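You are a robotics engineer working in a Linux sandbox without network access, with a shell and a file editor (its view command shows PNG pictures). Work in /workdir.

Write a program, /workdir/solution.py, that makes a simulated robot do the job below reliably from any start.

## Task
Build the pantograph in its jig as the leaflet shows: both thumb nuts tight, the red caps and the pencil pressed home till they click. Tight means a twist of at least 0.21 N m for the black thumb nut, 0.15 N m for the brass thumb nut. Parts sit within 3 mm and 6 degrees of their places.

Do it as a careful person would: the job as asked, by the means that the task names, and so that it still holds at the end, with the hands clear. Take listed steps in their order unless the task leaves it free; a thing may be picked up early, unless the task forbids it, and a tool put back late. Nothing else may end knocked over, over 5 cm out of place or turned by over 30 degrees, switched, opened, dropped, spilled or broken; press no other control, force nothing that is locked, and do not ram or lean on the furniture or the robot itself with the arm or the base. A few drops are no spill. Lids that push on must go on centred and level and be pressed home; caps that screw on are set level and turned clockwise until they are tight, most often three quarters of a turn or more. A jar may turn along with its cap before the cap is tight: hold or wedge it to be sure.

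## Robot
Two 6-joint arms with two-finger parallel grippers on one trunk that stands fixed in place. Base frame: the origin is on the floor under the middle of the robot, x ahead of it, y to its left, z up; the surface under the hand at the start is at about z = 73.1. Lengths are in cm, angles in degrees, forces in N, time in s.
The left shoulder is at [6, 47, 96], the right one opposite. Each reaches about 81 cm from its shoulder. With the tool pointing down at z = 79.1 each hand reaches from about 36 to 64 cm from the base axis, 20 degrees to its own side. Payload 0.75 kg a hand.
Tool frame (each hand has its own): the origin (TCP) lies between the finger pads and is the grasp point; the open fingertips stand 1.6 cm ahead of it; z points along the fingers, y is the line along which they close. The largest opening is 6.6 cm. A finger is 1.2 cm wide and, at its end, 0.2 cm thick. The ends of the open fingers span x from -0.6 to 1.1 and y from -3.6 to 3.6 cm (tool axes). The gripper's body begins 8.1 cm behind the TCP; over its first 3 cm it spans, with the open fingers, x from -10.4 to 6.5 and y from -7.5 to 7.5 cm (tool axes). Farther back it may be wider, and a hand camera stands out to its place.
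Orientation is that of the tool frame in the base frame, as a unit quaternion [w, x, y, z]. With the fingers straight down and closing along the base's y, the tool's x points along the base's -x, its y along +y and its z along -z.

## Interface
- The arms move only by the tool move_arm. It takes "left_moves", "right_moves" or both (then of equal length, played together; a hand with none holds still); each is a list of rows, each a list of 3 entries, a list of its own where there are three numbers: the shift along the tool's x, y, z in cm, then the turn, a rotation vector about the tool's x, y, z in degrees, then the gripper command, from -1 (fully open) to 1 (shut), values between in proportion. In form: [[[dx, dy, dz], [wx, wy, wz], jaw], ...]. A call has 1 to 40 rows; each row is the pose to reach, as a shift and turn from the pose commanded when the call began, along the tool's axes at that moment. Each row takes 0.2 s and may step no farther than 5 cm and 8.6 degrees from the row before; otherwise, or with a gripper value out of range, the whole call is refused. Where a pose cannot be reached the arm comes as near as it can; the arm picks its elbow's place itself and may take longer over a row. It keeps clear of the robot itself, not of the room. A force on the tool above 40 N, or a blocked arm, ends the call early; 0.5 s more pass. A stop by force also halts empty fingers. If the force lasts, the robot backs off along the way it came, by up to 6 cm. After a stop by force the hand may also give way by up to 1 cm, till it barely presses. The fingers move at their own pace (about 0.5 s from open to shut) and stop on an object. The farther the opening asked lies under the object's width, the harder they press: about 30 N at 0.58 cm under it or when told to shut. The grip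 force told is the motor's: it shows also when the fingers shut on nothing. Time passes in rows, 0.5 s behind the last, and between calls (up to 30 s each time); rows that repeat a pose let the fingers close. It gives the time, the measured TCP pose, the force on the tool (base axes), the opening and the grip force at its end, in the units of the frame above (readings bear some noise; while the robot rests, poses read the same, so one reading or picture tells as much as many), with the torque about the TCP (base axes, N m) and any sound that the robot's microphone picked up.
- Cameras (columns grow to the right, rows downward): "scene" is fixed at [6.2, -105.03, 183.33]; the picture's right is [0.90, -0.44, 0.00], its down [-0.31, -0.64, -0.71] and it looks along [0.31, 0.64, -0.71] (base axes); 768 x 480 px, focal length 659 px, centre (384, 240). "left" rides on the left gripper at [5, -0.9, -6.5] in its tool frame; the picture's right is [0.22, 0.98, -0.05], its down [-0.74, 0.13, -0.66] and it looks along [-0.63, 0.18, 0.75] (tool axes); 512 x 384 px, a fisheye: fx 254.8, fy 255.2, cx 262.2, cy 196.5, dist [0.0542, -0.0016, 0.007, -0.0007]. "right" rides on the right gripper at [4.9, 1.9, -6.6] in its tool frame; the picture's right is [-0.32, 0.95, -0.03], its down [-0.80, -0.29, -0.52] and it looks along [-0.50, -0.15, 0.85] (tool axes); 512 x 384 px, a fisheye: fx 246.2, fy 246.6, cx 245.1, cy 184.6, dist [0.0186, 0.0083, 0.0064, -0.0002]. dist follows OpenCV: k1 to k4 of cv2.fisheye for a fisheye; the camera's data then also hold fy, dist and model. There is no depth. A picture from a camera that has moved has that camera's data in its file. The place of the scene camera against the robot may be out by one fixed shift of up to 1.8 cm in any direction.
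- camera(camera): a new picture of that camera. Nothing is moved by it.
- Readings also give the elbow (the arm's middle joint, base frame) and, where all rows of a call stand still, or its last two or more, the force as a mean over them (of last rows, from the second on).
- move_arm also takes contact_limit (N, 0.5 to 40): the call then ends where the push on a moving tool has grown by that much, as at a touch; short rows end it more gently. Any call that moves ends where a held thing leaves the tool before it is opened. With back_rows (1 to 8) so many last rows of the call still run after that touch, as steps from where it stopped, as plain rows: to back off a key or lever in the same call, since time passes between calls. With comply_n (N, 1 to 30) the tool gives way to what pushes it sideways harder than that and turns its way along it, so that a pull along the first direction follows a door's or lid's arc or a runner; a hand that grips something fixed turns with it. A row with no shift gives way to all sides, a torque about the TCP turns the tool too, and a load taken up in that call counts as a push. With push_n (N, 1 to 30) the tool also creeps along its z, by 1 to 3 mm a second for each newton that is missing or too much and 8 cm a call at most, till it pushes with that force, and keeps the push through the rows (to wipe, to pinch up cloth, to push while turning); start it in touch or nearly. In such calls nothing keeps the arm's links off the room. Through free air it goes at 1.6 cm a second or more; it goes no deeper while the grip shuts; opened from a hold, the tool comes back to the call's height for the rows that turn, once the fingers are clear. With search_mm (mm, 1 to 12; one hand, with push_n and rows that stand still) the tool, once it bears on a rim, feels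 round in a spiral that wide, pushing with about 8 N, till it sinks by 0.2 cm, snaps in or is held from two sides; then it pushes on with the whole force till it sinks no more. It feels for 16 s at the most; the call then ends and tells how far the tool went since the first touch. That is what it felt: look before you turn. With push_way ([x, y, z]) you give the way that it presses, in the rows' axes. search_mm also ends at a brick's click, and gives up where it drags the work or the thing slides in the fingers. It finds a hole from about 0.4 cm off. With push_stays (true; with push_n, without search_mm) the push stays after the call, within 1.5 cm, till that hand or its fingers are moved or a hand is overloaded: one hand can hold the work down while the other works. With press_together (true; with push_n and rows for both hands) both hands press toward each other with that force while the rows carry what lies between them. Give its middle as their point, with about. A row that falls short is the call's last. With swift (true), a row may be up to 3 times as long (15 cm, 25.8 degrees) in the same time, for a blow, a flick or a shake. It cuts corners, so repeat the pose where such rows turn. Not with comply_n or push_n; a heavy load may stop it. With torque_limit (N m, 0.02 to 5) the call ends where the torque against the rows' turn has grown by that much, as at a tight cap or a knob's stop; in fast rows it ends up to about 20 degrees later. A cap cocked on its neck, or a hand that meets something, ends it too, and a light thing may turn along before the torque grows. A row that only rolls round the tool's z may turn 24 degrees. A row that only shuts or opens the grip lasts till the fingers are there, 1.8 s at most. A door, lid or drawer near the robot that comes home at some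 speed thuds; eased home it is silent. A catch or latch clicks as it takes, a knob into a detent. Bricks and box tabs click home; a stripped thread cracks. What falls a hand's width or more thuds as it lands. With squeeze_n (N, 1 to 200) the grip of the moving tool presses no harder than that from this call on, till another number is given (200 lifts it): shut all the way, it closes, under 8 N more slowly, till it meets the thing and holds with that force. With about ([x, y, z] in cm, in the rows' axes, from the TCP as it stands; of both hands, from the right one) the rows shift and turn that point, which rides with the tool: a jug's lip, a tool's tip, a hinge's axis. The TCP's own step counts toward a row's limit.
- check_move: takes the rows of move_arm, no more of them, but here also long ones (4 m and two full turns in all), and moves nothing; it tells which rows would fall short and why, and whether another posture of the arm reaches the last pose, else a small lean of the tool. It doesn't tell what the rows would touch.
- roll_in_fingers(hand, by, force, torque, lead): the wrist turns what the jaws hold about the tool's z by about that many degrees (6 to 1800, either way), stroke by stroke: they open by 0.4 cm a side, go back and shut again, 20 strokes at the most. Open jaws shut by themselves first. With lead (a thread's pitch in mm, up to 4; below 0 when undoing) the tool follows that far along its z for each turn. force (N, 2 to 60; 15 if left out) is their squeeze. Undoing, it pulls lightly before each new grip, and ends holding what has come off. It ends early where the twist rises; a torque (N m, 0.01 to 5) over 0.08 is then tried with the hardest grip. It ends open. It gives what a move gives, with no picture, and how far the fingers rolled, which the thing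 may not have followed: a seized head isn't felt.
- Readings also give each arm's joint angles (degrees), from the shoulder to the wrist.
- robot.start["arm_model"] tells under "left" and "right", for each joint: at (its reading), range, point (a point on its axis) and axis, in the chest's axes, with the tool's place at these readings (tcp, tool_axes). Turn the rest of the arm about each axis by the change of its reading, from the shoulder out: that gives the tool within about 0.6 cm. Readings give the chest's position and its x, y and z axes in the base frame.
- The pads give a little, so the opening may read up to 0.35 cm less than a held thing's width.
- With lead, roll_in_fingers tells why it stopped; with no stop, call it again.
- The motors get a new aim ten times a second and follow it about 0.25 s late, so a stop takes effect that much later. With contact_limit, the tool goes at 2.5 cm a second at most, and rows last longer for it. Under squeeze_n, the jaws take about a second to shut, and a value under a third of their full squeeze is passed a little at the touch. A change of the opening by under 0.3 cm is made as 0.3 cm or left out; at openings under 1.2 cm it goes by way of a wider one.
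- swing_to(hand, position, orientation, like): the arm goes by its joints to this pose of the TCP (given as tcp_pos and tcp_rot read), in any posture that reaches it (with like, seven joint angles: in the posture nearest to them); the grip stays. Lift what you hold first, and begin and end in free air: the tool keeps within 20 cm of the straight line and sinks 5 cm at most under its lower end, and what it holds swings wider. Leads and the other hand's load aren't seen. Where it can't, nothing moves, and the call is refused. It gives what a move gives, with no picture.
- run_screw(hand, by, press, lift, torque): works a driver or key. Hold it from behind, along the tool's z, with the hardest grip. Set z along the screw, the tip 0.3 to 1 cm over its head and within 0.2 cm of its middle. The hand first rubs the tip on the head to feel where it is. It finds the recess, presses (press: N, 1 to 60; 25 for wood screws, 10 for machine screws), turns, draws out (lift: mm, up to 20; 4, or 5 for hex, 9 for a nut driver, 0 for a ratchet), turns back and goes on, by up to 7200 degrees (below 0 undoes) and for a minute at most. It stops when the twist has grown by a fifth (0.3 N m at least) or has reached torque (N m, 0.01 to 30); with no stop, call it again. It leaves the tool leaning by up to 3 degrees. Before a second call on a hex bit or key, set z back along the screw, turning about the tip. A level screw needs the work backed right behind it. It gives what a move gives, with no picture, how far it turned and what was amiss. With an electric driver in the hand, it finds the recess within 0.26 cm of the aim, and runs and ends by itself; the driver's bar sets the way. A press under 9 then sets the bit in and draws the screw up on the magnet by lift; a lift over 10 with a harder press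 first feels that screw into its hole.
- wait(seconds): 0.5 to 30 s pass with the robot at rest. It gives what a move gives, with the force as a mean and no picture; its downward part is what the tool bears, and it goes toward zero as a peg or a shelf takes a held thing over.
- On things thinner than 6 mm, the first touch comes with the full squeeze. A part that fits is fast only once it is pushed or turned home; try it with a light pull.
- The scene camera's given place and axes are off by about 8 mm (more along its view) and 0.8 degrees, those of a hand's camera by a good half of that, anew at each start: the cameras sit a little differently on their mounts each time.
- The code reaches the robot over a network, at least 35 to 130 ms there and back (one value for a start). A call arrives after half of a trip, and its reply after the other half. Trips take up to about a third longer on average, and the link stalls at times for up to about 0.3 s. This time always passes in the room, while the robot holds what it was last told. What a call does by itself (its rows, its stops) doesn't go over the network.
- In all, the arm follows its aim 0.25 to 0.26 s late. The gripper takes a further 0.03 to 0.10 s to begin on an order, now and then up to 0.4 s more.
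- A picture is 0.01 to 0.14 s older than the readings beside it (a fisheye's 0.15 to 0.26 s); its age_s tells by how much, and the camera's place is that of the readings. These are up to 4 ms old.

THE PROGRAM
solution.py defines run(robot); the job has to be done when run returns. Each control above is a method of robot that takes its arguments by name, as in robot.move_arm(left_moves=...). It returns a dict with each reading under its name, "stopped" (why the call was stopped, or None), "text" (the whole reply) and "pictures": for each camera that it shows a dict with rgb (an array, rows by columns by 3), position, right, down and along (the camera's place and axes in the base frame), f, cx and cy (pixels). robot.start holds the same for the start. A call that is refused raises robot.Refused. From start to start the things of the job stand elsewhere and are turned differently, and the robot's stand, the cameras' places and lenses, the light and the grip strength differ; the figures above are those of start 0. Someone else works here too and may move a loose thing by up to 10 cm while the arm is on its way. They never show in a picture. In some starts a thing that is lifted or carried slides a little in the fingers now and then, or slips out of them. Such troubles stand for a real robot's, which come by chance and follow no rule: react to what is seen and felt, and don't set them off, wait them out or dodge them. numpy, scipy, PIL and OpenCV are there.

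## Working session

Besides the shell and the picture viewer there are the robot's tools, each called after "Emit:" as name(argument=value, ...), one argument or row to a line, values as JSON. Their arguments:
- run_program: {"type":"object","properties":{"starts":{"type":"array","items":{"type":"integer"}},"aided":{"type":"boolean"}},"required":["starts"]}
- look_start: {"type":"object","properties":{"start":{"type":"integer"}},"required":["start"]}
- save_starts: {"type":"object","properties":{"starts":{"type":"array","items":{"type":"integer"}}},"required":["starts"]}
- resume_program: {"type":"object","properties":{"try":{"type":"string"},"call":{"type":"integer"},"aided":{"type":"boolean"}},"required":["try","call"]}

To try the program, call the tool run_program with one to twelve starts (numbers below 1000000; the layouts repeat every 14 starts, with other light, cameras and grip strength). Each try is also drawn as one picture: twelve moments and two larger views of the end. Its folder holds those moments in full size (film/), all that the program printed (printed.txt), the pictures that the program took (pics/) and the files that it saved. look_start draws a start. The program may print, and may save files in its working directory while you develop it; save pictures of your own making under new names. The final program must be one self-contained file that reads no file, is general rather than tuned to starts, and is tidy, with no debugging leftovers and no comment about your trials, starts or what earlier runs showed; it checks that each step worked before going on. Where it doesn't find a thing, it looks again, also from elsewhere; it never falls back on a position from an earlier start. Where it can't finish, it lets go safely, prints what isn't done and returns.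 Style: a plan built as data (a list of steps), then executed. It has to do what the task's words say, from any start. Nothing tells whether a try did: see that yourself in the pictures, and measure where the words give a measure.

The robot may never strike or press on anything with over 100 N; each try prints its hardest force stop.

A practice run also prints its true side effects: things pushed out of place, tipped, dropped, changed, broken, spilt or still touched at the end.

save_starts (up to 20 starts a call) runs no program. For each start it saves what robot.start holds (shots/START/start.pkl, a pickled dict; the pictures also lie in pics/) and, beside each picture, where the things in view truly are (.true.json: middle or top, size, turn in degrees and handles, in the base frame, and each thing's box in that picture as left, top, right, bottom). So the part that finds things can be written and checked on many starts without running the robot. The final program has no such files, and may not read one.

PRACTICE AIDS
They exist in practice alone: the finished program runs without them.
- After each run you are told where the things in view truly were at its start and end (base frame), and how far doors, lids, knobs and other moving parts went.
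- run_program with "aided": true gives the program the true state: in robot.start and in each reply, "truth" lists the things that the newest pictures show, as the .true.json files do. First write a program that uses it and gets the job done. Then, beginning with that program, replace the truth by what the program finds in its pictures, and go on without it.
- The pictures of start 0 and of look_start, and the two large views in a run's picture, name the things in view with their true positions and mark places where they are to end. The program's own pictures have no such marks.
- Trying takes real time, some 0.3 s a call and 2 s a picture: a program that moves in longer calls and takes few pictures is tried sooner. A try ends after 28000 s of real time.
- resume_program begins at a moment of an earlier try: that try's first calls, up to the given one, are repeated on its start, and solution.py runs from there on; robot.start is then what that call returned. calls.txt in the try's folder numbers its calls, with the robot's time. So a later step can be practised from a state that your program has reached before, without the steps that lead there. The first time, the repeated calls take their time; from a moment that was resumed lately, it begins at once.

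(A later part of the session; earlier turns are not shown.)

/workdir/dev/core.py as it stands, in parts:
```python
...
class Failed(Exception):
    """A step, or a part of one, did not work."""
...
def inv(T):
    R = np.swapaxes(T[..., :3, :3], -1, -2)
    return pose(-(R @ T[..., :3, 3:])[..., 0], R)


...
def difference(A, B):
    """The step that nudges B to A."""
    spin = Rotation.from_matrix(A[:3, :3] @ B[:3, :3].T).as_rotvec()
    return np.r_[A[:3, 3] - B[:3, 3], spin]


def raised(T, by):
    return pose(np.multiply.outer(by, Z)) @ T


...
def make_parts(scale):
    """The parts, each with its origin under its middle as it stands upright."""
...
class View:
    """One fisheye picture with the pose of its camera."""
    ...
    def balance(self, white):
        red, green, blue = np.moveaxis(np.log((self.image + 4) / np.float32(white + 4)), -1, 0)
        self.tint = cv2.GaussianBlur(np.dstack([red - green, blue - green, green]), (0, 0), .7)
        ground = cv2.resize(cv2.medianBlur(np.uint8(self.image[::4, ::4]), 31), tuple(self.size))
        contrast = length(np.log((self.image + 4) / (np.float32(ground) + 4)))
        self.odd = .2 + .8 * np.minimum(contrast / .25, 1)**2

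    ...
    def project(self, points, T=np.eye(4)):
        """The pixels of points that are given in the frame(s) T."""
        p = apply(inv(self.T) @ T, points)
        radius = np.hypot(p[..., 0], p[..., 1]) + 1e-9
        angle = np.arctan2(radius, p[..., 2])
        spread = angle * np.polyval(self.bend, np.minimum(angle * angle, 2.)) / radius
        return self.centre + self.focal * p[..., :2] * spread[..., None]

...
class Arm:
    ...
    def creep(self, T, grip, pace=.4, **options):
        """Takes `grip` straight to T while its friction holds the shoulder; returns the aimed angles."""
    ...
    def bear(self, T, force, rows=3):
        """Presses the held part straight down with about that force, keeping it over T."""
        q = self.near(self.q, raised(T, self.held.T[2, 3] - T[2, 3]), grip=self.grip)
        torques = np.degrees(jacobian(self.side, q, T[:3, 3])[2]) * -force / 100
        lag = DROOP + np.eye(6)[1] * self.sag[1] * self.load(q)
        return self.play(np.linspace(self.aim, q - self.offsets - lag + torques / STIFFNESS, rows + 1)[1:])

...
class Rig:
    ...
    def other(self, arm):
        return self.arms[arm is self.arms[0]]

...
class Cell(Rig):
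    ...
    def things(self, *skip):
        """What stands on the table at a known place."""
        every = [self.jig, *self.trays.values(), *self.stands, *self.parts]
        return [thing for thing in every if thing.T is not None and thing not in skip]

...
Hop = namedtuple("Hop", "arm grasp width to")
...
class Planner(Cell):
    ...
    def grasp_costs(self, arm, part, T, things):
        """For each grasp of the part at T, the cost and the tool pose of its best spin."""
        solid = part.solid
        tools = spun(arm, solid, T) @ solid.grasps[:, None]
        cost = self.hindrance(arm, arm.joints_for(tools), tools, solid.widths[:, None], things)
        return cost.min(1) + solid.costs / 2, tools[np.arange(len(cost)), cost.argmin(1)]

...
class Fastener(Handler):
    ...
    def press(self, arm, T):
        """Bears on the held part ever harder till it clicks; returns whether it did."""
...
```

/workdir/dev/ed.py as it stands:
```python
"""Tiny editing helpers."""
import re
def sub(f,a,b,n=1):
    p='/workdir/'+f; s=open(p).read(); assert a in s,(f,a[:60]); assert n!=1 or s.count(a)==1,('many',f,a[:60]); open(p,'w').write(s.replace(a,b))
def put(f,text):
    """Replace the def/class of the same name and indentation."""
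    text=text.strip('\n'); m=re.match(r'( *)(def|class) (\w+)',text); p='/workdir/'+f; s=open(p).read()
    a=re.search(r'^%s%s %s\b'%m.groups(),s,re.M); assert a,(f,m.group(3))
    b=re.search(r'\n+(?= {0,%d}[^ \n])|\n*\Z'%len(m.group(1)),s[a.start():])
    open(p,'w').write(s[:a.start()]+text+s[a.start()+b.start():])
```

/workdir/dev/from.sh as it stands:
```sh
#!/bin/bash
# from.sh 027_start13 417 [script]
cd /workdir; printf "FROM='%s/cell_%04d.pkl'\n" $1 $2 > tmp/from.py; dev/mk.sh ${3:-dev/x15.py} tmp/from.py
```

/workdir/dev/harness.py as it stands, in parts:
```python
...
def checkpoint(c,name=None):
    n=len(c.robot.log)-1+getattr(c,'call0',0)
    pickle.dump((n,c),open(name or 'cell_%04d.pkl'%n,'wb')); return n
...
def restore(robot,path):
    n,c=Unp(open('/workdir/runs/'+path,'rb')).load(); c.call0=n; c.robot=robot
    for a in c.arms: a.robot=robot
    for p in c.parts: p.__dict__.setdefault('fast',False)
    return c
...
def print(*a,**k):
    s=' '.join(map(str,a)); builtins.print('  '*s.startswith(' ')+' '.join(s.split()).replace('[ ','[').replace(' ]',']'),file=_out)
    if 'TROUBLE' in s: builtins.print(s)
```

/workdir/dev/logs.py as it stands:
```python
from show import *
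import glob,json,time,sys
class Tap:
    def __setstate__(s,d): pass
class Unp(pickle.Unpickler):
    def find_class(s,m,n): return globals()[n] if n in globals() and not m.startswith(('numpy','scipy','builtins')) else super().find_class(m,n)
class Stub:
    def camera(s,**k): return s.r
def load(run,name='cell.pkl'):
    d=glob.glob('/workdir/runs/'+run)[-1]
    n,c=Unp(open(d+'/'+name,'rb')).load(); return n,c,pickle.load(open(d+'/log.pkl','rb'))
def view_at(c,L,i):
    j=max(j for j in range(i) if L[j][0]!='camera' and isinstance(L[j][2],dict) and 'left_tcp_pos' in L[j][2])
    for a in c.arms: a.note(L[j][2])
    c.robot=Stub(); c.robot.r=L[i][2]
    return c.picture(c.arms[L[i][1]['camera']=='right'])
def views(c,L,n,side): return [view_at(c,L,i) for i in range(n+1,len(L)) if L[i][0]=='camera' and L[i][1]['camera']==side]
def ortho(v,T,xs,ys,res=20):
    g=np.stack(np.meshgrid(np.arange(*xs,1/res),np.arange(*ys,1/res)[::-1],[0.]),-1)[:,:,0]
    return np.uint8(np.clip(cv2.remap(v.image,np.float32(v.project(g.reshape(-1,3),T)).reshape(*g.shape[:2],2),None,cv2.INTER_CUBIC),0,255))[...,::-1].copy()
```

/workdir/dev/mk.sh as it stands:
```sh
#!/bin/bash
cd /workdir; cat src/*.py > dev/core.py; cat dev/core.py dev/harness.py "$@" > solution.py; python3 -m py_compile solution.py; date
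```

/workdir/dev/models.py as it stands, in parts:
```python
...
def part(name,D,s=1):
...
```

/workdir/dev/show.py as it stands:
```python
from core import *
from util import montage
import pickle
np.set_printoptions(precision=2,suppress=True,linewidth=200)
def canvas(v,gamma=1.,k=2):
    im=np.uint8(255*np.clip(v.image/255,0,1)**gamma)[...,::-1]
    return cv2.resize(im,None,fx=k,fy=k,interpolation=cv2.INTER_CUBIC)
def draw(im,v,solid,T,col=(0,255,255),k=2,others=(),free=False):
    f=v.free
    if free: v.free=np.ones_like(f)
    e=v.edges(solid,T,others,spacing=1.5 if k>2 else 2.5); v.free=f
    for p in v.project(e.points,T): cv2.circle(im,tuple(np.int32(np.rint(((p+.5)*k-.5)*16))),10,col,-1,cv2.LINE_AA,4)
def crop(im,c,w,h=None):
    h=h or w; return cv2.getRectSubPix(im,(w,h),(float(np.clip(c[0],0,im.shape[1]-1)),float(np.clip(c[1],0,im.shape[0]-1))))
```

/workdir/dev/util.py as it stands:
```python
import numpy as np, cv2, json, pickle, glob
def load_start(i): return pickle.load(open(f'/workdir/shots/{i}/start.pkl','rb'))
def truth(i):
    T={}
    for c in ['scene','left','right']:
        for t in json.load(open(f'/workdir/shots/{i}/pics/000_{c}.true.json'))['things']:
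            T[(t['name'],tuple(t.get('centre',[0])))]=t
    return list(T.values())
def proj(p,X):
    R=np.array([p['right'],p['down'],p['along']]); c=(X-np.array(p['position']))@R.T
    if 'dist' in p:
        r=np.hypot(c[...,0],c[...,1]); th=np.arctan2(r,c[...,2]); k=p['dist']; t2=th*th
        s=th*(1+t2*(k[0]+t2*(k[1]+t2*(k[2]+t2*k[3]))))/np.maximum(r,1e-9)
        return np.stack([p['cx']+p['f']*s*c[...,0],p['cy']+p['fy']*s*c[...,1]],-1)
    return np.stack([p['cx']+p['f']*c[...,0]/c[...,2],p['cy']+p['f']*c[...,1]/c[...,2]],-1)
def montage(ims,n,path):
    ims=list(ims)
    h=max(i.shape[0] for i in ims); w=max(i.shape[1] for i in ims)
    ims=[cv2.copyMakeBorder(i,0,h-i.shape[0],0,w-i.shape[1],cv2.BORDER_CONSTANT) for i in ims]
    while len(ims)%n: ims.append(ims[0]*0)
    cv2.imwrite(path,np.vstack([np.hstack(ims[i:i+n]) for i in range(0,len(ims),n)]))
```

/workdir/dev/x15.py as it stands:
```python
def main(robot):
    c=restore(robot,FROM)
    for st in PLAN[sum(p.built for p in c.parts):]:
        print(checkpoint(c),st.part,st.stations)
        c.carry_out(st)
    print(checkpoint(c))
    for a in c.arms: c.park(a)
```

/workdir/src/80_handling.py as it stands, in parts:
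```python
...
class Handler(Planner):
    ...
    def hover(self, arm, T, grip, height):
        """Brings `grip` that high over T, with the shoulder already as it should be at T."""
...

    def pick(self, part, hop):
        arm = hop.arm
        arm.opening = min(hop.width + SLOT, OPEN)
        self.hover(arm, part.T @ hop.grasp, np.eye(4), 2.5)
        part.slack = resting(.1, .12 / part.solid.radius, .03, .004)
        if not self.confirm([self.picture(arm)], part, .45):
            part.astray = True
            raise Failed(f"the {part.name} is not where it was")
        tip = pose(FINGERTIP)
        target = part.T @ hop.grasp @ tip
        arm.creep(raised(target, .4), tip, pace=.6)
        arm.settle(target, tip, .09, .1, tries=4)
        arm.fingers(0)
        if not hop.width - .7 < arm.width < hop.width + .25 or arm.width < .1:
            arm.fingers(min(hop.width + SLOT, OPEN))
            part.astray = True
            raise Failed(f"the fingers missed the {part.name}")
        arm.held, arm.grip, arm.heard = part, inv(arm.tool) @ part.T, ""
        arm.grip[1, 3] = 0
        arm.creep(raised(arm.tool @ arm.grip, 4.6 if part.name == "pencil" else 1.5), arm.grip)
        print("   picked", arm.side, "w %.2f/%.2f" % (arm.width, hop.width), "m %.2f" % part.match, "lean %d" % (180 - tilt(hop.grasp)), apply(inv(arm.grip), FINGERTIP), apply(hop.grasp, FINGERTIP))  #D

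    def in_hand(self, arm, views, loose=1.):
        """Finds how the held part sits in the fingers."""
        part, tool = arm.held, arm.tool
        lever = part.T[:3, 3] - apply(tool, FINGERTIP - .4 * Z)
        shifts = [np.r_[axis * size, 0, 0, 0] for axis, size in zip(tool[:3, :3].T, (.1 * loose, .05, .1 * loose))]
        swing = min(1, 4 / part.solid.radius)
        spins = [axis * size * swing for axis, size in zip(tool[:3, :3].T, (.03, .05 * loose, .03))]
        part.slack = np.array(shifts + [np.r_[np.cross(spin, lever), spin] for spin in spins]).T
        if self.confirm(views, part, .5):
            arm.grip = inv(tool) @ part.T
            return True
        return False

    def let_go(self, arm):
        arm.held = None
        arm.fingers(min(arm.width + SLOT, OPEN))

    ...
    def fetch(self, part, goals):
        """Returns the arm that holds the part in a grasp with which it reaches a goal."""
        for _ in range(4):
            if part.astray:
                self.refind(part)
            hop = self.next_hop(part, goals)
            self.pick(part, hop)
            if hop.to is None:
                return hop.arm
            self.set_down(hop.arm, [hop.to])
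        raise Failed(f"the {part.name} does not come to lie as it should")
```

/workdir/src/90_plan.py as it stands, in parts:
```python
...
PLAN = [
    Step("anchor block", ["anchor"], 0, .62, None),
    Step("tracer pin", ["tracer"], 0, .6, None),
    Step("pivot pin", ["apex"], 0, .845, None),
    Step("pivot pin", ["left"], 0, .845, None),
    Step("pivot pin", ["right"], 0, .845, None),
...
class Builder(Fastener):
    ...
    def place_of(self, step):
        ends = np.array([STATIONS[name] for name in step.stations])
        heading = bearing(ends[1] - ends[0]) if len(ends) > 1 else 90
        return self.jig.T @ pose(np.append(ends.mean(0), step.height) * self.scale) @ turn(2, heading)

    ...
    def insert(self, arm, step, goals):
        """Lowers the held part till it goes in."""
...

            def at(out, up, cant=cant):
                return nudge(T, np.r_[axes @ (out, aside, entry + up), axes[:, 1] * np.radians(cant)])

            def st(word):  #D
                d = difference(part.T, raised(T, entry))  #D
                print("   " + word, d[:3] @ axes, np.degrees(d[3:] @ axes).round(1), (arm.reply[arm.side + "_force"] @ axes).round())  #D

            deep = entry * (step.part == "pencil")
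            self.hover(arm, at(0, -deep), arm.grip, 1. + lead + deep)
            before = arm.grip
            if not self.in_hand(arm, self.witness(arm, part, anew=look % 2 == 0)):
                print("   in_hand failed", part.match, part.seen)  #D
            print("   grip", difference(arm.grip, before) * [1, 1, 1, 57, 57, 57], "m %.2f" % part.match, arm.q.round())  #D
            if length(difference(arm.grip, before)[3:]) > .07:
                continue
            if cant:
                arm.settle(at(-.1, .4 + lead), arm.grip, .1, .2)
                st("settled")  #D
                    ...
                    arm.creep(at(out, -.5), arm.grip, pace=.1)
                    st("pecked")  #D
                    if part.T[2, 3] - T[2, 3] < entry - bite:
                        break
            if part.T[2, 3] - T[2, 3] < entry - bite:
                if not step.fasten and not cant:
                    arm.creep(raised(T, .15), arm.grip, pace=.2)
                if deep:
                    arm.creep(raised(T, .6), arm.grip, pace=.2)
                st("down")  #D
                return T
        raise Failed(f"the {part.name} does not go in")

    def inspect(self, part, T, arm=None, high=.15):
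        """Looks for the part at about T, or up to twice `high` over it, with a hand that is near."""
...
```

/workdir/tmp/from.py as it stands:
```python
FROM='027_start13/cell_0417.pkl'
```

Emit:
resume_program(
  try="027_start13",
  call=417,
)

```text
start 13: the program ran to its end; ended at 1736 s after 392 calls; force stops 3, the hardest at 48 N; side effects: none; picture: runs/032_start13/film.png
truly, at the start (base frame, cm): anchor block middle [63.1, -37.7, 74.9], turned -148.0 degrees; tracer pin middle [58.4, -48.5, 75.1], turned -92.0 degrees; pivot pin middle [48.9, -38.3, 75.2], turned 164.0 degrees; pivot pin middle [45.8, -41.1, 75.2], turned -68.0 degrees; pivot pin middle [46.9, -46.2, 75.2], turned 179.0 degrees; anchor bar middle [51.2, 38.3, 74.3], turned 178.0 degrees; pencil bar middle [50.7, 32.5, 75.0], turned 176.0 degrees; short bar middle [44.7, 28.6, 74.3], turned 171.0 degrees; short bar middle [45.0, 23.2, 74.3], turned -19.0 degrees; black thumb nut middle [65.2, -44.7, 74.1], turned 96.0 degrees; brass thumb nut middle [56.4, -42.1, 74.1], turned -13.0 degrees; pivot cap middle [51.6, -36.3, 74.1], turned 85.0 degrees; pivot cap middle [51.3, -39.8, 74.1], turned -7.0 degrees; pivot cap middle [51.0, -45.5, 74.1], turned 120.0 degrees; green pencil middle [65.1, -48.8, 78.2], turned 178.0 degrees; parts board middle [56.5, -42.3, 75.3], turned -92.0 degrees
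truly, at the end (base frame, cm): anchor block middle [46.2, 12.7, 75.2], turned -95.0 degrees; pivot pin middle [56.2, 3.0, 75.8], turned 58.0 degrees; pivot pin middle [54.9, -14.8, 76.3], turned -166.0 degrees; anchor bar middle [56.2, 3.0, 75.7], turned -44.0 degrees; pencil bar middle [49.4, -14.3, 76.9], turned -149.0 degrees; short bar middle [50.4, -1.0, 76.2], turned 36.0 degrees; short bar middle [49.9, -10.0, 75.8], turned -44.0 degrees; black thumb nut middle [46.2, 12.7, 76.5], turned -148.0 degrees; brass thumb nut middle [44.8, -5.1, 77.2], turned 101.0 degrees; pivot cap middle [37.3, -24.9, 73.6], turned -39.0 degrees; pivot cap middle [56.1, 3.1, 77.4], turned 117.0 degrees; pivot cap middle [18.8, -10.0, 73.4], turned 148.0 degrees; green pencil middle [43.8, -23.6, 74.3], turned -38.0 degrees; parts board middle [56.4, -42.2, 75.3], turned -92.0 degrees; leaflet middle [81.3, -0.8, 86.7], turned -101.0 degrees
   TROUBLE ['pencil'] the pencil does not sit as it should
   TROUBLE ['pencil'] the pencil does not sit as it should
   TROUBLE ['pencil'] the pencil does not sit as it should
   TROUBLE ['pencil'] the pencil does not sit as it should
   TROUBLE ['pencil'] the pencil does not sit as it should
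CRASH Failed('the pencil does not sit as it should') [('carry_out', 1759)]
```

```bash
cd /workdir && cat runs/032*/trace.txt | cut -c1-200
```

```text
417 brass thumb nut ['tracer']
  picked right w 2.44/2.53 m 0.84 lean 4 [0.04 0.01 0.46] [0.04 0.02 0.47]
  grip [-0.07 -0.03 0.06 0.06 -0.87 0.11] m 0.75 [47. 54. 53. -0. 69. -0.]
  settled [-0. -0.06 0.32] [-0.2 -0.2 -0.1] [8. -0. -1.]
  landed [0.04 -0.02 -0.14] [-0.2 -0.8 0.1] [5. -0. -1.]
  pecked [0.07 -0.02 -0.24] [-0.2 -1. 0.1] [13. -0. 5.]
  down [0.07 -0.02 -0.24] [-0.2 -1. 0.1] [13. -0. 5.]
  seated True 0.76 147 [0.01 -0. 0.67 0.47 -0.41 0.58]
  stroke 55 [-0.05 -0.04 0.84] [57.9 47.4 165.1] 0.6 [-8. -8. -2.] 0.04
  stroke 55 [-0.07 -0.05 0.7] [57.7 48.1 165.5] 0.4 [-6. -9. -2.] 0.01
  stroke 55 [-0.02 -0.04 0.36] [57.7 48.8 165.9] 0.1 [2. 2. -0.] 0.01
  stroke 54 [0.02 -0.03 0.72] [57.3 48.8 160.7] 0.2 [4. 5. 3.] 0.05
  stroke 54 [-0.08 -0.08 0.23] [57.3 49.8 163.] 0.3 [6. 7. -1.] -0.02
  stroke 54 [-0.07 -0.06 0.23] [57.2 50.1 165.1] 0.5 [-2. -2. -2.] -0.04
  [75] move_arm: stopped in row 19 (right hand): the torque grew by the amount asked; the commanded pose is now the measured one []
  twists [0. 0.12 0.16 0.2 0.22 0.23 0.29]
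  stroke 55 [-0.04 0.1 -0.07] [57.1 50.8 -41.7] 1.5 [-0. -2. -0.] 0.29
  seated True 0.81 241 [0.02 -0.01 0.09 0.07 -0.24 -0.19]
507 black thumb nut ['anchor']
  picked right w 3.21/3.23 m 0.73 lean 45 [0.12 -0.09 0.88] [0.11 -0.14 0.84]
  grip [0.1 0.06 -0.04 0.36 0.09 -0.26] m 0.70 [57. 66. 42. -5. 32. 3.]
  settled [0.05 -0.01 0.5] [-0.2 0.9 0.1] [-12. -0. 0.]
  landed [0.01 -0.03 0.14] [-0.2 0.5 0.] [-2. -1. 1.]
  pecked [0.02 0.04 -0.2] [0.1 -0.5 0.2] [9. 1. 2.]
  down [0.02 0.04 -0.2] [0.1 -0.5 0.2] [9. 1. 2.]
  seated True 0.75 188 [0.04 0.06 0.83 -0.09 0.02 0.05]
  stroke 55 [-0.02 -0.01 0.76] [46.5 70.2 165.6] 0.3 [1. 1. 0.] 0.04
  stroke 54 [-0.04 -0.01 0.67] [46.4 70.6 160.5] 0.1 [3. -2. -4.] 0.01
  stroke 54 [0.02 0.01 0.74] [46.4 70.5 162.] 0.3 [0. -1. -1.] -0.03
  stroke 54 [-0.03 0.04 0.47] [46.4 71.1 164.2] 0.3 [1. 0. -2.] 0.02
  stroke 55 [-0.03 0.02 0.39] [46.2 71.6 164.5] 0.5 [2. -1. -2.] 0.08
  stroke 55 [-0.06 0.06 0.41] [46.2 71.6 165.1] 0.4 [0. -0. -0.] 0.03
  [168] move_arm: stopped in row 31 (left hand): the torque grew by the amount asked; the commanded pose is now the measured one []
  twists [0. 0.27 0.38 0.4]
  stroke 54 [0.01 -0.13 0.28] [46.2 71.9 20.9] 1.5 [-2. 1. -0.] 0.40
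  seated True 0.69 310 [0.03 0.02 0.07 0.17 0.21 0.37]
597 pencil ['pencil']
  picked right w 0.64/0.73 m 0.73 lean 10 [0.2 0.01 5.79] [0.16 0.01 5.8]
  grip [-0.15 0.05 -0.04 0.04 -1.18 0.17] m 0.65 [33. 27. 91. -0. 60. -0.]
  settled [0.03 0.04 0.29] [0.2 5.9 0.2] [0. 0. 1.]
  landed [0.13 0.13 0.06] [-0. 5.4 0.1] [5. -0. 3.]
  pecked [0.02 -0.01 -0.38] [0.1 5.1 0.2] [5. 0. 2.]
  down [0.39 0.05 -2.42] [0. -0.3 0.] [-1. -1. 19.]
  F2 [0.3 0.28 1.67 0.21 -0.28 0.05] [3. -0. 7.]
  F6 [-0.19 0.08 1.21 -0.22 0.68 0.15] [2. -1. 2.]
  F10 [-0.55 -0.09 0.57 -0.5 1.39 0.09] [2. 2. 4.]
  F14 [-0.68 -0.15 -0.02 -0.65 1.61 0.14] [3. 3. 14.]
  F18 [-0.55 -0.07 -0.07 -0.29 1.28 0.15] [-1. -0. 24.]
  F22 [-0.52 -0.07 -0.08 -0.28 1.18 0.17] [3. 1. 30.]
  F26 [-0.49 -0.06 -0.09 -0.19 1.14 0.16] [2. 1. 32.]
  F30 [-0.52 -0.08 -0.08 -0.28 1.19 0.06] [0. -2. 34.]
  seated True 0.65 141 [-0.05 0.11 0.26 -0.09 -0.2 0.08]
  TROUBLE ['pencil'] the pencil does not sit as it should
  picked right w 0.64/0.73 m 0.76 lean 0 [0.01 -0. 5.86] [-0. 0. 5.78]
  grip [-0.09 0.02 -0. 0.3 -0.53 -0.04] m 0.66 [33. 32. 82. -0. 73. 0.]
  settled [-0.02 0.04 0.33] [0.1 5.1 0.] [6. -0. 1.]
  landed [-0.07 0.06 -0.26] [0.1 4.6 0.] [6. -0. 1.]
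  pecked [-0.1 0.05 -0.47] [0.1 4.5 -0.] [6. 1. 2.]
  down [0.14 0.06 -3.21] [0.1 0.3 0.3] [3. 0. 2.]
  F2 [-0.03 0.06 0.65 -0.04 0.33 0.25] [4. 3. 2.]
  F6 [-0.22 0.17 0.26 0.1 0.71 0.26] [2. 2. 4.]
  F10 [-0.22 0.17 0.14 0.17 0.63 0.24] [-1. -1. 11.]
  F14 [-0.31 0.12 -0.01 0.22 0.77 0.19] [-1. -1. 15.]
  F18 [-0.33 0.07 -0.16 0.07 0.61 0.21] [-3. -3. 19.]
  F22 [-0.34 0.07 -0.23 0.04 0.64 0.17] [-1. -1. 23.]
  F26 [-0.29 0.09 -0.24 0.11 0.5 0.17] [-1. -2. 29.]
  F30 [-0.29 0.1 -0.24 0.11 0.5 0.17] [3. 2. 30.]
  F34 [-0.23 0.14 -0.27 0.29 0.42 0.13] [4. 2. 39.]
  seated True 0.66 138 [-0.06 0.16 0.23 -0.4 -0.2 0.03]
  TROUBLE ['pencil'] the pencil does not sit as it should
  picked right w 0.64/0.73 m 0.73 lean 5 [-0.24 -0.02 5.78] [-0.08 -0. 5.79]
  grip [-0.05 0.05 -0.02 0.1 -0.33 -0.29] m 0.65 [33. 35. 78. 0. 78. -0.]
  settled [0.03 0.03 0.4] [0.1 4.8 -0.] [5. -1. 2.]
  landed [-0.06 -0.05 -0.17] [-0.1 4.5 -0.1] [6. -1. 2.]
  pecked [-0.06 -0.03 -0.63] [-0.1 4. 0.2] [6. 0. 1.]
  down [0.3 -0.01 -2.45] [0.1 -0.1 -0.1] [3. 1. 17.]
  F2 [0.27 0.19 1.63 0.19 -0.08 -0.11] [2. 0. 10.]
  F6 [0.23 0.21 1.61 0.42 0.06 -0.04] [5. 2. 10.]
  F10 [0.16 0.17 1.53 0.39 0.1 -0.04] [6. 3. 17.]
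  F14 [0.09 0.16 1.5 0.43 0.07 -0.03] [4. 2. 21.]
  F18 [0.03 0.16 1.46 0.4 0.11 0.05] [3. 0. 23.]
  F22 [-0.05 0.1 1.4 0.34 0.21 0.15] [2. -0. 27.]
  F26 [-0.05 0.1 1.39 0.26 0.18 0.21] [-4. -3. 26.]
  [276] move_arm: None ['heard: pop, pop']
  F30 [-0.42 -0.19 1.08 -0.2 0.89 0.2] [-9. -7. 30.]
  F34 [-1.9 -1.17 -0.41 -1.84 3.45 0.3] [-18. -15. 33.]
  seated False 0.13 340 [0. 0. 0.15 0. 0. 0.]
  TROUBLE ['pencil'] the pencil does not sit as it should
  seated False 0.14 322 [0. 0. 0.15 0. 0. 0.]
  picked right w 0.64/0.73 m 0.67 lean 0 [0.06 0.03 5.8] [-0. -0. 5.78]
  grip [-0.13 -0.05 -0.02 0.69 -1.41 -0.09] m 0.68 [33. 32. 83. 0. 71. -0.]
  settled [-0.07 -0. 0.3] [0. 4.2 0.2] [6. -0. 1.]
  landed [-0.02 0.02 -0.12] [0.1 3.7 -0.1] [6. -0. 1.]
  pecked [0.07 -0.08 -0.33] [-0.1 3.3 -0.2] [5. 0. 2.]
  down [0.63 -0.05 -2.55] [-0.1 -1.5 -0.1] [10. -0. 11.]
  F2 [-0.24 -0.05 1.41 0.07 0.46 -0.16] [-7. -4. 2.]
  F6 [-0.27 -0.07 1.39 0.03 0.55 -0.05] [-5. -4. 9.]
  F10 [-0.22 -0.04 1.38 0.1 0.41 -0.05] [-3. -4. 12.]
  F14 [-0.18 -0.01 1.35 0.16 0.36 -0.07] [2. 0. 15.]
  F18 [-0.15 0. 1.23 0.22 0.35 0.17] [-2. -2. 16.]
  F22 [-0.06 0.04 1.18 0.28 0.1 0.25] [0. 0. 20.]
  F26 [-0.06 0.03 1.16 0.27 0.13 0.25] [1. -0. 24.]
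  F30 [-0.08 0.04 1.15 0.32 0.18 0.11] [6. 2. 28.]
  F34 [-0.03 0.09 1.13 0.38 0.02 0.01] [8. 4. 33.]
  seated False 0.10 338 [0. 0. 0.15 0. 0. 0.]
  TROUBLE ['pencil'] the pencil does not sit as it should
  seated False 0.10 330 [0. 0. 0.15 0. 0. 0.]
  picked right w 1.20/1.32 m 0.58 lean 65 [-0.12 0.03 4.73] [-0.32 0. 4.74]
  grip [0.24 -0.07 -0.12 -0.69 2.13 0.2] m 0.52 [13. 60. 59. 50. 110. -125.]
  settled [0.02 -0.02 0.39] [2.5 7.5 0.3] [7. -3. -1.]
  landed [0.01 -0.01 -0.13] [2.3 6.7 0.3] [6. -2. -1.]
  pecked [0.09 -0.03 -0.29] [2.1 6.2 0.3] [6. -3. 0.]
  down [0.46 -0.17 -2.06] [1.5 0.5 -0.7] [9. -8. 13.]
  F2 [0.3 -0.02 2.02 0.69 0.72 -0.91] [11. 1. 9.]
  F6 [0.34 -0.04 1.98 0.34 0.22 -1.03] [11. -2. 12.]
  F10 [0.5 -0.16 1.74 -0.2 -0.2 -1.26] [5. -3. 17.]
  F14 [0.79 -0.42 1.45 -0.97 -0.69 -1.84] [7. -6. 21.]
  F18 [0.29 -0.35 -0.93 -2.63 -0.97 -1.17] [4. 0. 4.]
  F22 [-0.19 -0.48 -3.93 -3.2 -0.66 -1.44] [-10. -2. 8.]
  [379] move_arm: stopped in row 3 (right hand): the force on the tool passed its limit at 43 N (the readings are from after the stop); the commanded pose is now the measured one []
  F26 [0.04 -0.31 -4.26 -2.29 -0.94 -0.94] [12. 2. -0.]
  [380] move_arm: stopped in row 3 (right hand): the force on the tool passed its limit at 48 N (the readings are from after the stop); the commanded pose is now the measured one []
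  F30 [0.56 -0.13 -4.26 -2.02 -2.09 -1.54] [-3. 1. 3.]
  [381] move_arm: stopped in row 3 (right hand): the force on the tool passed its limit at 45 N (the readings are from after the stop); the commanded pose is now the measured one []
  F34 [0.95 -0.12 -4.27 -2.25 -2.79 -1.51] [1. 1. 0.]
  seated False 0.14 242 [0. 0. 0.15 0. 0. 0.]
  TROUBLE ['pencil'] the pencil does not sit as it should
cpu 17 calls 392
```

```bash
cd /workdir && ls tmp | head -80 | tr '\n' ' '; cat > dev/sn.py <<'E'
"""sn.py run [name] : list snaps; sn.py run i j k .. : draw them"""
from logs import *
def mkview(t):
    im,free,T,f,cn,b,w=t; v=View(dict(f=f[0],fy=f[1],cx=cn[0],cy=cn[1],dist=b[:-1][::-1],rgb=im),T); v.image=np.float32(im); v.free=free; v.balance(w); return v
def snaps(run): return pickle.load(open(glob.glob('/workdir/runs/'+run+'*')[0]+'/snaps.pkl','rb'))
if __name__=='__main__':
    S=snaps(sys.argv[1]); a=sys.argv[2:]
    if not a or not a[0].isdigit():
        print(' | '.join('%d n%d %s %s %.2f'%(i,s['n'],s['tag'],'' if a else s['name'],s['match']) for i,s in enumerate(S) if not a or a[0]==s['name']))
    else:
        import os
        k=int(os.environ.get('K',3)); W=int(os.environ.get('W',400)); ims=[]
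        for i in map(int,a):
            s=S[i]; so=make_parts(s['scale'])[s['name']]
            for t in s['views'][-int(os.environ.get('N',2)):]:
                v=mkview(t); im=canvas(v,float(os.environ.get('G',.8)),k)
                if not os.environ.get('RAW'): draw(im,v,so,s['T'],k=k)
                ims.append(crop(im,v.project(np.array(eval(os.environ['AT']),float) if 'AT' in os.environ else so.middle,s['T'])*k,W))
        montage(ims,int(os.environ.get('C',4)),'/workdir/tmp/m.png')
E
cd dev; python3 sn.py 032 pencil
```

```text
a.png a0.png a1.png b.png from.py m0.png m1.png m2.png o1 world10.pkl world7.pkl 8 n599 pick  0.73 | 9 n610 in_hand  0.65 | 10 n630 inspect  0.65 | 11 n632 pick  0.76 | 12 n643 in_hand  0.66 | 13 n664 inspect  0.66 | 14 n666 pick  0.73 | 15 n677 in_hand  0.65 | 16 n699 inspect NO  0.10 | 17 n703 inspect NO  0.13 | 18 n705 inspect NO  0.18 | 19 n709 inspect NO  0.14 | 20 n720 pick  0.67 | 21 n731 in_hand  0.68 | 22 n753 inspect NO  0.14 | 23 n757 inspect NO  0.10 | 24 n759 inspect NO  0.09 | 25 n763 inspect NO  0.10 | 26 n774 pick  0.58 | 27 n785 in_hand  0.52 | 28 n803 inspect NO  0.12 | 29 n809 inspect NO  0.14
```

```bash
cd /workdir/dev; N=1 K=4 W=560 RAW=1 C=2 AT="(0,0,2)" python3 sn.py 032 9 10; ls ../tmp/o1 | head; cat data.py | head -30
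```

```text
../tmp/o1
from util import *
from vis import *
from xlib import fk,ik,quat,Rz,Ry,Rx
def campose(p):
    R=np.array([p['right'],p['down'],p['along']]).T; u,_,v=np.linalg.svd(R); return pose(p['position'],u@v)
def load(run):
    L=[e for e in pickle.load(open(f'/workdir/runs/{run}/log.pkl','rb')) if e['kind']=='pic' and 'dist' in e['pic']]
    for s in('left','right'):
        E=[e for e in L if e['side']==s and e['tag']!='finger']
        m=np.percentile(np.array([e['pic']['rgb'].max(2) for e in E]),93,axis=0)<85
        m=cv2.dilate(cv2.morphologyEx(m.astype(np.uint8),cv2.MORPH_CLOSE,np.ones((9,9))),np.ones((9,9)))>0
        for e in E: e['mask']=m
    for e in L: e['C']=campose(e['pic'])
    return L
```

View /workdir/tmp/m.png

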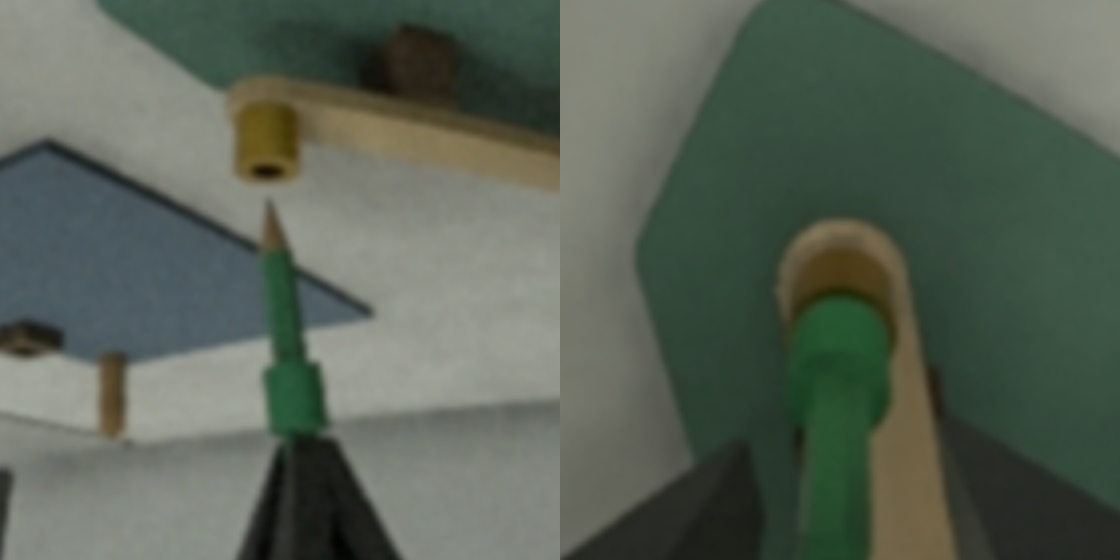

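```bash
cd /workdir && python3 - <<'E'
import sys; sys.path.insert(0,'/workdir/dev')
from ed import *
f='src/80_handling.py'
sub(f,'''        arm.creep(raised(arm.tool @ arm.grip, 4.6 if part.name == "pencil" else 1.5), arm.grip)
''','''        part.T = arm.tool @ arm.grip
''')
sub(f,'''            self.pick(part, hop)
''','''            self.grasp(part, hop)
            hop.arm.creep(raised(part.T, 4.6 if part.name == "pencil" else 1.5), hop.arm.grip)
''')
sub(f,"def pick(","def grasp(")
sub(f,'''    def in_hand(''','''    def take_hold(self, part, arms):
        """Grasps the part where it is, with whichever of the arms does that best."""
        costs, tools = map(np.array, zip(*(self.grasp_costs(arm, part, part.T, self.things(part)) for arm in arms)))
        if not np.isfinite(costs.min()):
            raise Failed(f"no hand gets at the {part.name}")
        side, k = np.unravel_index(costs.argmin(), costs.shape)
        self.grasp(part, Hop(arms[side], inv(part.T) @ tools[side, k], part.solid.widths[k], None))
        return arms[side]

    def in_hand(''')
f='src/90_plan.py'
sub(f,'''            deep = entry * (step.part == "pencil")
            self.hover(arm, at(0, -deep), arm.grip, 1. + lead + deep)
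''','''            deep = 1.8 * (step.part == "pencil")
            self.hover(arm, at(0, -deep), arm.grip, 1. + lead + deep)
''')
sub(f,"arm.creep(raised(T, .6), arm.grip, pace=.2)","arm.creep(at(0, -deep), arm.grip, pace=.2)")
E
cat > dev/x16.py <<'E'
def main(robot):
    c=restore(robot,FROM)
    step=PLAN[14]; goal=c.place_of(step); part=[p for p in c.parts if p.name=='pencil'][0]
    def tr():
        robot.camera(camera='scene')
        print('   truth',[(x['name'][-6:],x['centre'],x.get('tilt')) for x in robot.truth if x['name'] in('green pencil','pencil bar','pivot cap')])
    arm=c.fetch(part,[(goal,0)]); T=c.insert(arm,step,[(goal,0)]); c.let_go(arm); c.inspect(part,T,arm,.25); tr()
    print(checkpoint(c))
    c.take_hold(part,[arm]); T=part.T
    for F in (2,6,10): arm.bear(T,F); print(F,difference(part.T,T),arm.force); tr()
    arm.creep(T,arm.grip); tr()
    cap=min((p for p in c.parts if p.name=='red cap'),key=lambda p:-p.T[1,3])
    o=c.take_hold(cap,[c.other(arm)]); C=cap.T
    for F in (6,14): o.bear(C,F); print(F,difference(cap.T,C),o.force)
    tr(); print(c.press(arm,T)); tr()
    c.let_go(arm); o.creep(cap.T,o.grip); c.let_go(o); c.inspect(part,goal,arm); tr()
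E
dev/from.sh 032_start13 597 dev/x16.py
```

```text
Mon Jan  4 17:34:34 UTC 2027
```

Emit:
resume_program(
  try="032_start13",
  call=597,
  aided=true,
)

```text
start 13: the program ran to its end; ended at 1464 s after 67 calls; force stops 0; side effects: the hand isn't clear of pg long low; picture: runs/033_start13/film.png
truly, at the start (base frame, cm): anchor block middle [63.1, -37.7, 74.9], turned -148.0 degrees; tracer pin middle [58.4, -48.5, 75.1], turned -92.0 degrees; pivot pin middle [48.9, -38.3, 75.2], turned 164.0 degrees; pivot pin middle [45.8, -41.1, 75.2], turned -68.0 degrees; pivot pin middle [46.9, -46.2, 75.2], turned 179.0 degrees; anchor bar middle [51.2, 38.3, 74.3], turned 178.0 degrees; pencil bar middle [50.7, 32.5, 75.0], turned 176.0 degrees; short bar middle [44.7, 28.6, 74.3], turned 171.0 degrees; short bar middle [45.0, 23.2, 74.3], turned -19.0 degrees; black thumb nut middle [65.2, -44.7, 74.1], turned 96.0 degrees; brass thumb nut middle [56.4, -42.1, 74.1], turned -13.0 degrees; pivot cap middle [51.6, -36.3, 74.1], turned 85.0 degrees; pivot cap middle [51.3, -39.8, 74.1], turned -7.0 degrees; pivot cap middle [51.0, -45.5, 74.1], turned 120.0 degrees; green pencil middle [65.1, -48.8, 78.2], turned 178.0 degrees; parts board middle [56.5, -42.3, 75.3], turned -92.0 degrees
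truly, at the end (base frame, cm): anchor block middle [46.2, 12.8, 75.2], turned -95.0 degrees; pivot pin middle [54.9, -14.8, 75.5], turned -162.0 degrees; anchor bar middle [56.2, 3.1, 75.4], turned -44.0 degrees; pencil bar middle [54.8, -14.8, 76.8], turned -145.0 degrees; short bar middle [50.5, -1.1, 76.0], turned 36.0 degrees; short bar middle [49.9, -10.0, 75.4], turned -44.0 degrees; black thumb nut middle [46.2, 12.8, 76.5], turned -148.0 degrees; brass thumb nut middle [44.9, -5.1, 77.1], turned 101.0 degrees; pivot cap middle [54.9, -14.8, 77.1], turned 90.0 degrees; pivot cap middle [56.2, 3.1, 77.1], turned 119.0 degrees; pivot cap middle [66.3, -6.7, 77.1], turned 60.0 degrees; green pencil middle [43.3, -22.8, 78.1], turned -145.0 degrees; leaflet middle [81.3, -0.8, 86.7], turned -101.0 degrees; parts board middle [56.4, -42.2, 75.3], turned -92.0 degrees; parts board middle [51.4, 30.8, 73.4], turned -91.0 degrees
```

```bash
cd /workdir && cat runs/033*/trace.txt | cut -c1-250
```

```text
  picked right w 0.64/0.73 m 0.73 lean 10 [0.2 0.01 6.01] [0.16 0.01 5.8]
  grip [-0.13 0.01 -0.01 0.41 -0.91 0.11] m 0.65 [33. 25. 96. -0. 56. -0.]
  settled [-0.04 0.03 0.28] [0.1 2.9 -0.1] [-7. 0. -2.]
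  landed [-0.1 -0.12 -0.27] [-0.3 2.3 0.1] [7. -0. 1.]
  pecked [-0.03 -0. -0.36] [-0.1 2. 0.] [5. 0. 1.]
  down [-0.04 0.01 -1.82] [-0. -0.2 -0.] [6. 0. 2.]
  seated True 0.67 153 [-0.1 0.05 0.23 0.2 0.21 0.07]
  truth [('il bar', [54.8, -15.0, 76.8], 0), ('ot cap', [54.8, -14.9, 77.1], 0), ('ot cap', [56.2, 3.0, 77.1], 0), ('ot cap', [66.2, -6.8, 77.1], 0), ('pencil', [43.4, -23.1, 78.2], 0)]
623
  picked right w 0.63/0.73 m 0.77 lean 0 [-0.06 -0.01 5.8] [0. 0. 5.78]
2 [-0.06 0.13 -0.04 0.01 0. 0.01] [-3.5 -3.4 4.4]
  truth [('il bar', [54.8, -14.9, 76.8], 0), ('ot cap', [54.8, -14.9, 77.1], 0), ('ot cap', [56.2, 3.0, 77.1], 0), ('ot cap', [66.2, -6.8, 77.1], 0), ('pencil', [43.3, -22.9, 78.2], 0)]
6 [-0.19 0.07 -0.15 0. 0.01 0.] [-2.9 -2.6 7.4]
  truth [('il bar', [54.7, -14.9, 77.2], 2), ('ot cap', [54.8, -14.9, 77.5], 2), ('ot cap', [56.1, 3.1, 77.6], 2), ('ot cap', [66.1, -6.8, 78.0], 2), ('pencil', [43.3, -23.0, 78.1], 1)]
10 [-0.23 0.03 -0.24 0. 0.01 0.] [1.2 -0.4 10.6]
  truth [('il bar', [54.7, -14.9, 77.4], 3), ('ot cap', [54.7, -14.9, 77.7], 3), ('ot cap', [56.0, 3.1, 77.8], 4), ('ot cap', [66.0, -6.8, 78.5], 3), ('pencil', [43.2, -23.0, 78.0], 1)]
  truth [('il bar', [54.9, -14.8, 76.8], 0), ('ot cap', [54.9, -14.9, 77.1], 0), ('ot cap', [56.2, 3.1, 77.1], 0), ('ot cap', [66.2, -6.7, 77.1], 0), ('pencil', [43.5, -22.8, 78.5], 1)]
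  picked left w 1.54/1.63 m 0.75 lean 30 [-0.36 -0.1 0.43] [-0.29 -0.07 0.43]
6 [-0.09 0.12 -0. 0.01 0. -0.01] [-5.7 6.1 9.1]
14 [-0.18 0.22 -0. 0.01 0.01 -0.] [-0.3 2.2 16.2]
  truth [('il bar', [54.9, -14.7, 76.8], 0), ('ot cap', [54.9, -14.8, 77.1], 0), ('ot cap', [56.1, 3.2, 77.1], 2), ('ot cap', [66.2, -6.7, 77.1], 0), ('pencil', [43.5, -22.8, 78.6], 1)]
  F2 [-0.17 0.23 0.01 0.1 0.62 0.17] [3. 2. 2.]
  F6 [-0.18 0.23 -0.06 0.15 0.56 0.21] [-1. -0. 6.]
  F10 [-0.14 0.25 -0.08 0.22 0.49 0.2] [3. 3. 13.]
  F14 [-0.11 0.26 -0.12 0.33 0.41 0.15] [-0. -1. 16.]
  F18 [-0.12 0.25 -0.16 0.31 0.35 0.18] [2. 2. 18.]
  F22 [-0.2 0.2 -0.26 0.26 0.44 0.17] [5. 3. 20.]
  [58] move_arm: None ['heard: snap']
  F26 [-0.16 0.22 -0.36 0.35 0.36 0.14] [7. 3. 28.]
True
  truth [('il bar', [54.8, -14.8, 76.8], 0), ('ot cap', [54.9, -14.8, 77.1], 1), ('ot cap', [56.1, 3.2, 77.1], 2), ('ot cap', [66.3, -6.7, 77.1], 0), ('pencil', [43.3, -22.8, 78.1], 1)]
  seated True 0.81 82 [-0.13 0.24 0.14 -0.39 -0.47 0.17]
  truth [('il bar', [54.8, -14.8, 76.8], 0), ('ot cap', [54.9, -14.8, 77.1], 0), ('ot cap', [56.2, 3.1, 77.1], 0), ('ot cap', [66.3, -6.7, 77.1], 0), ('pencil', [43.3, -22.8, 78.1], 0)]
cpu 2 calls 67
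```

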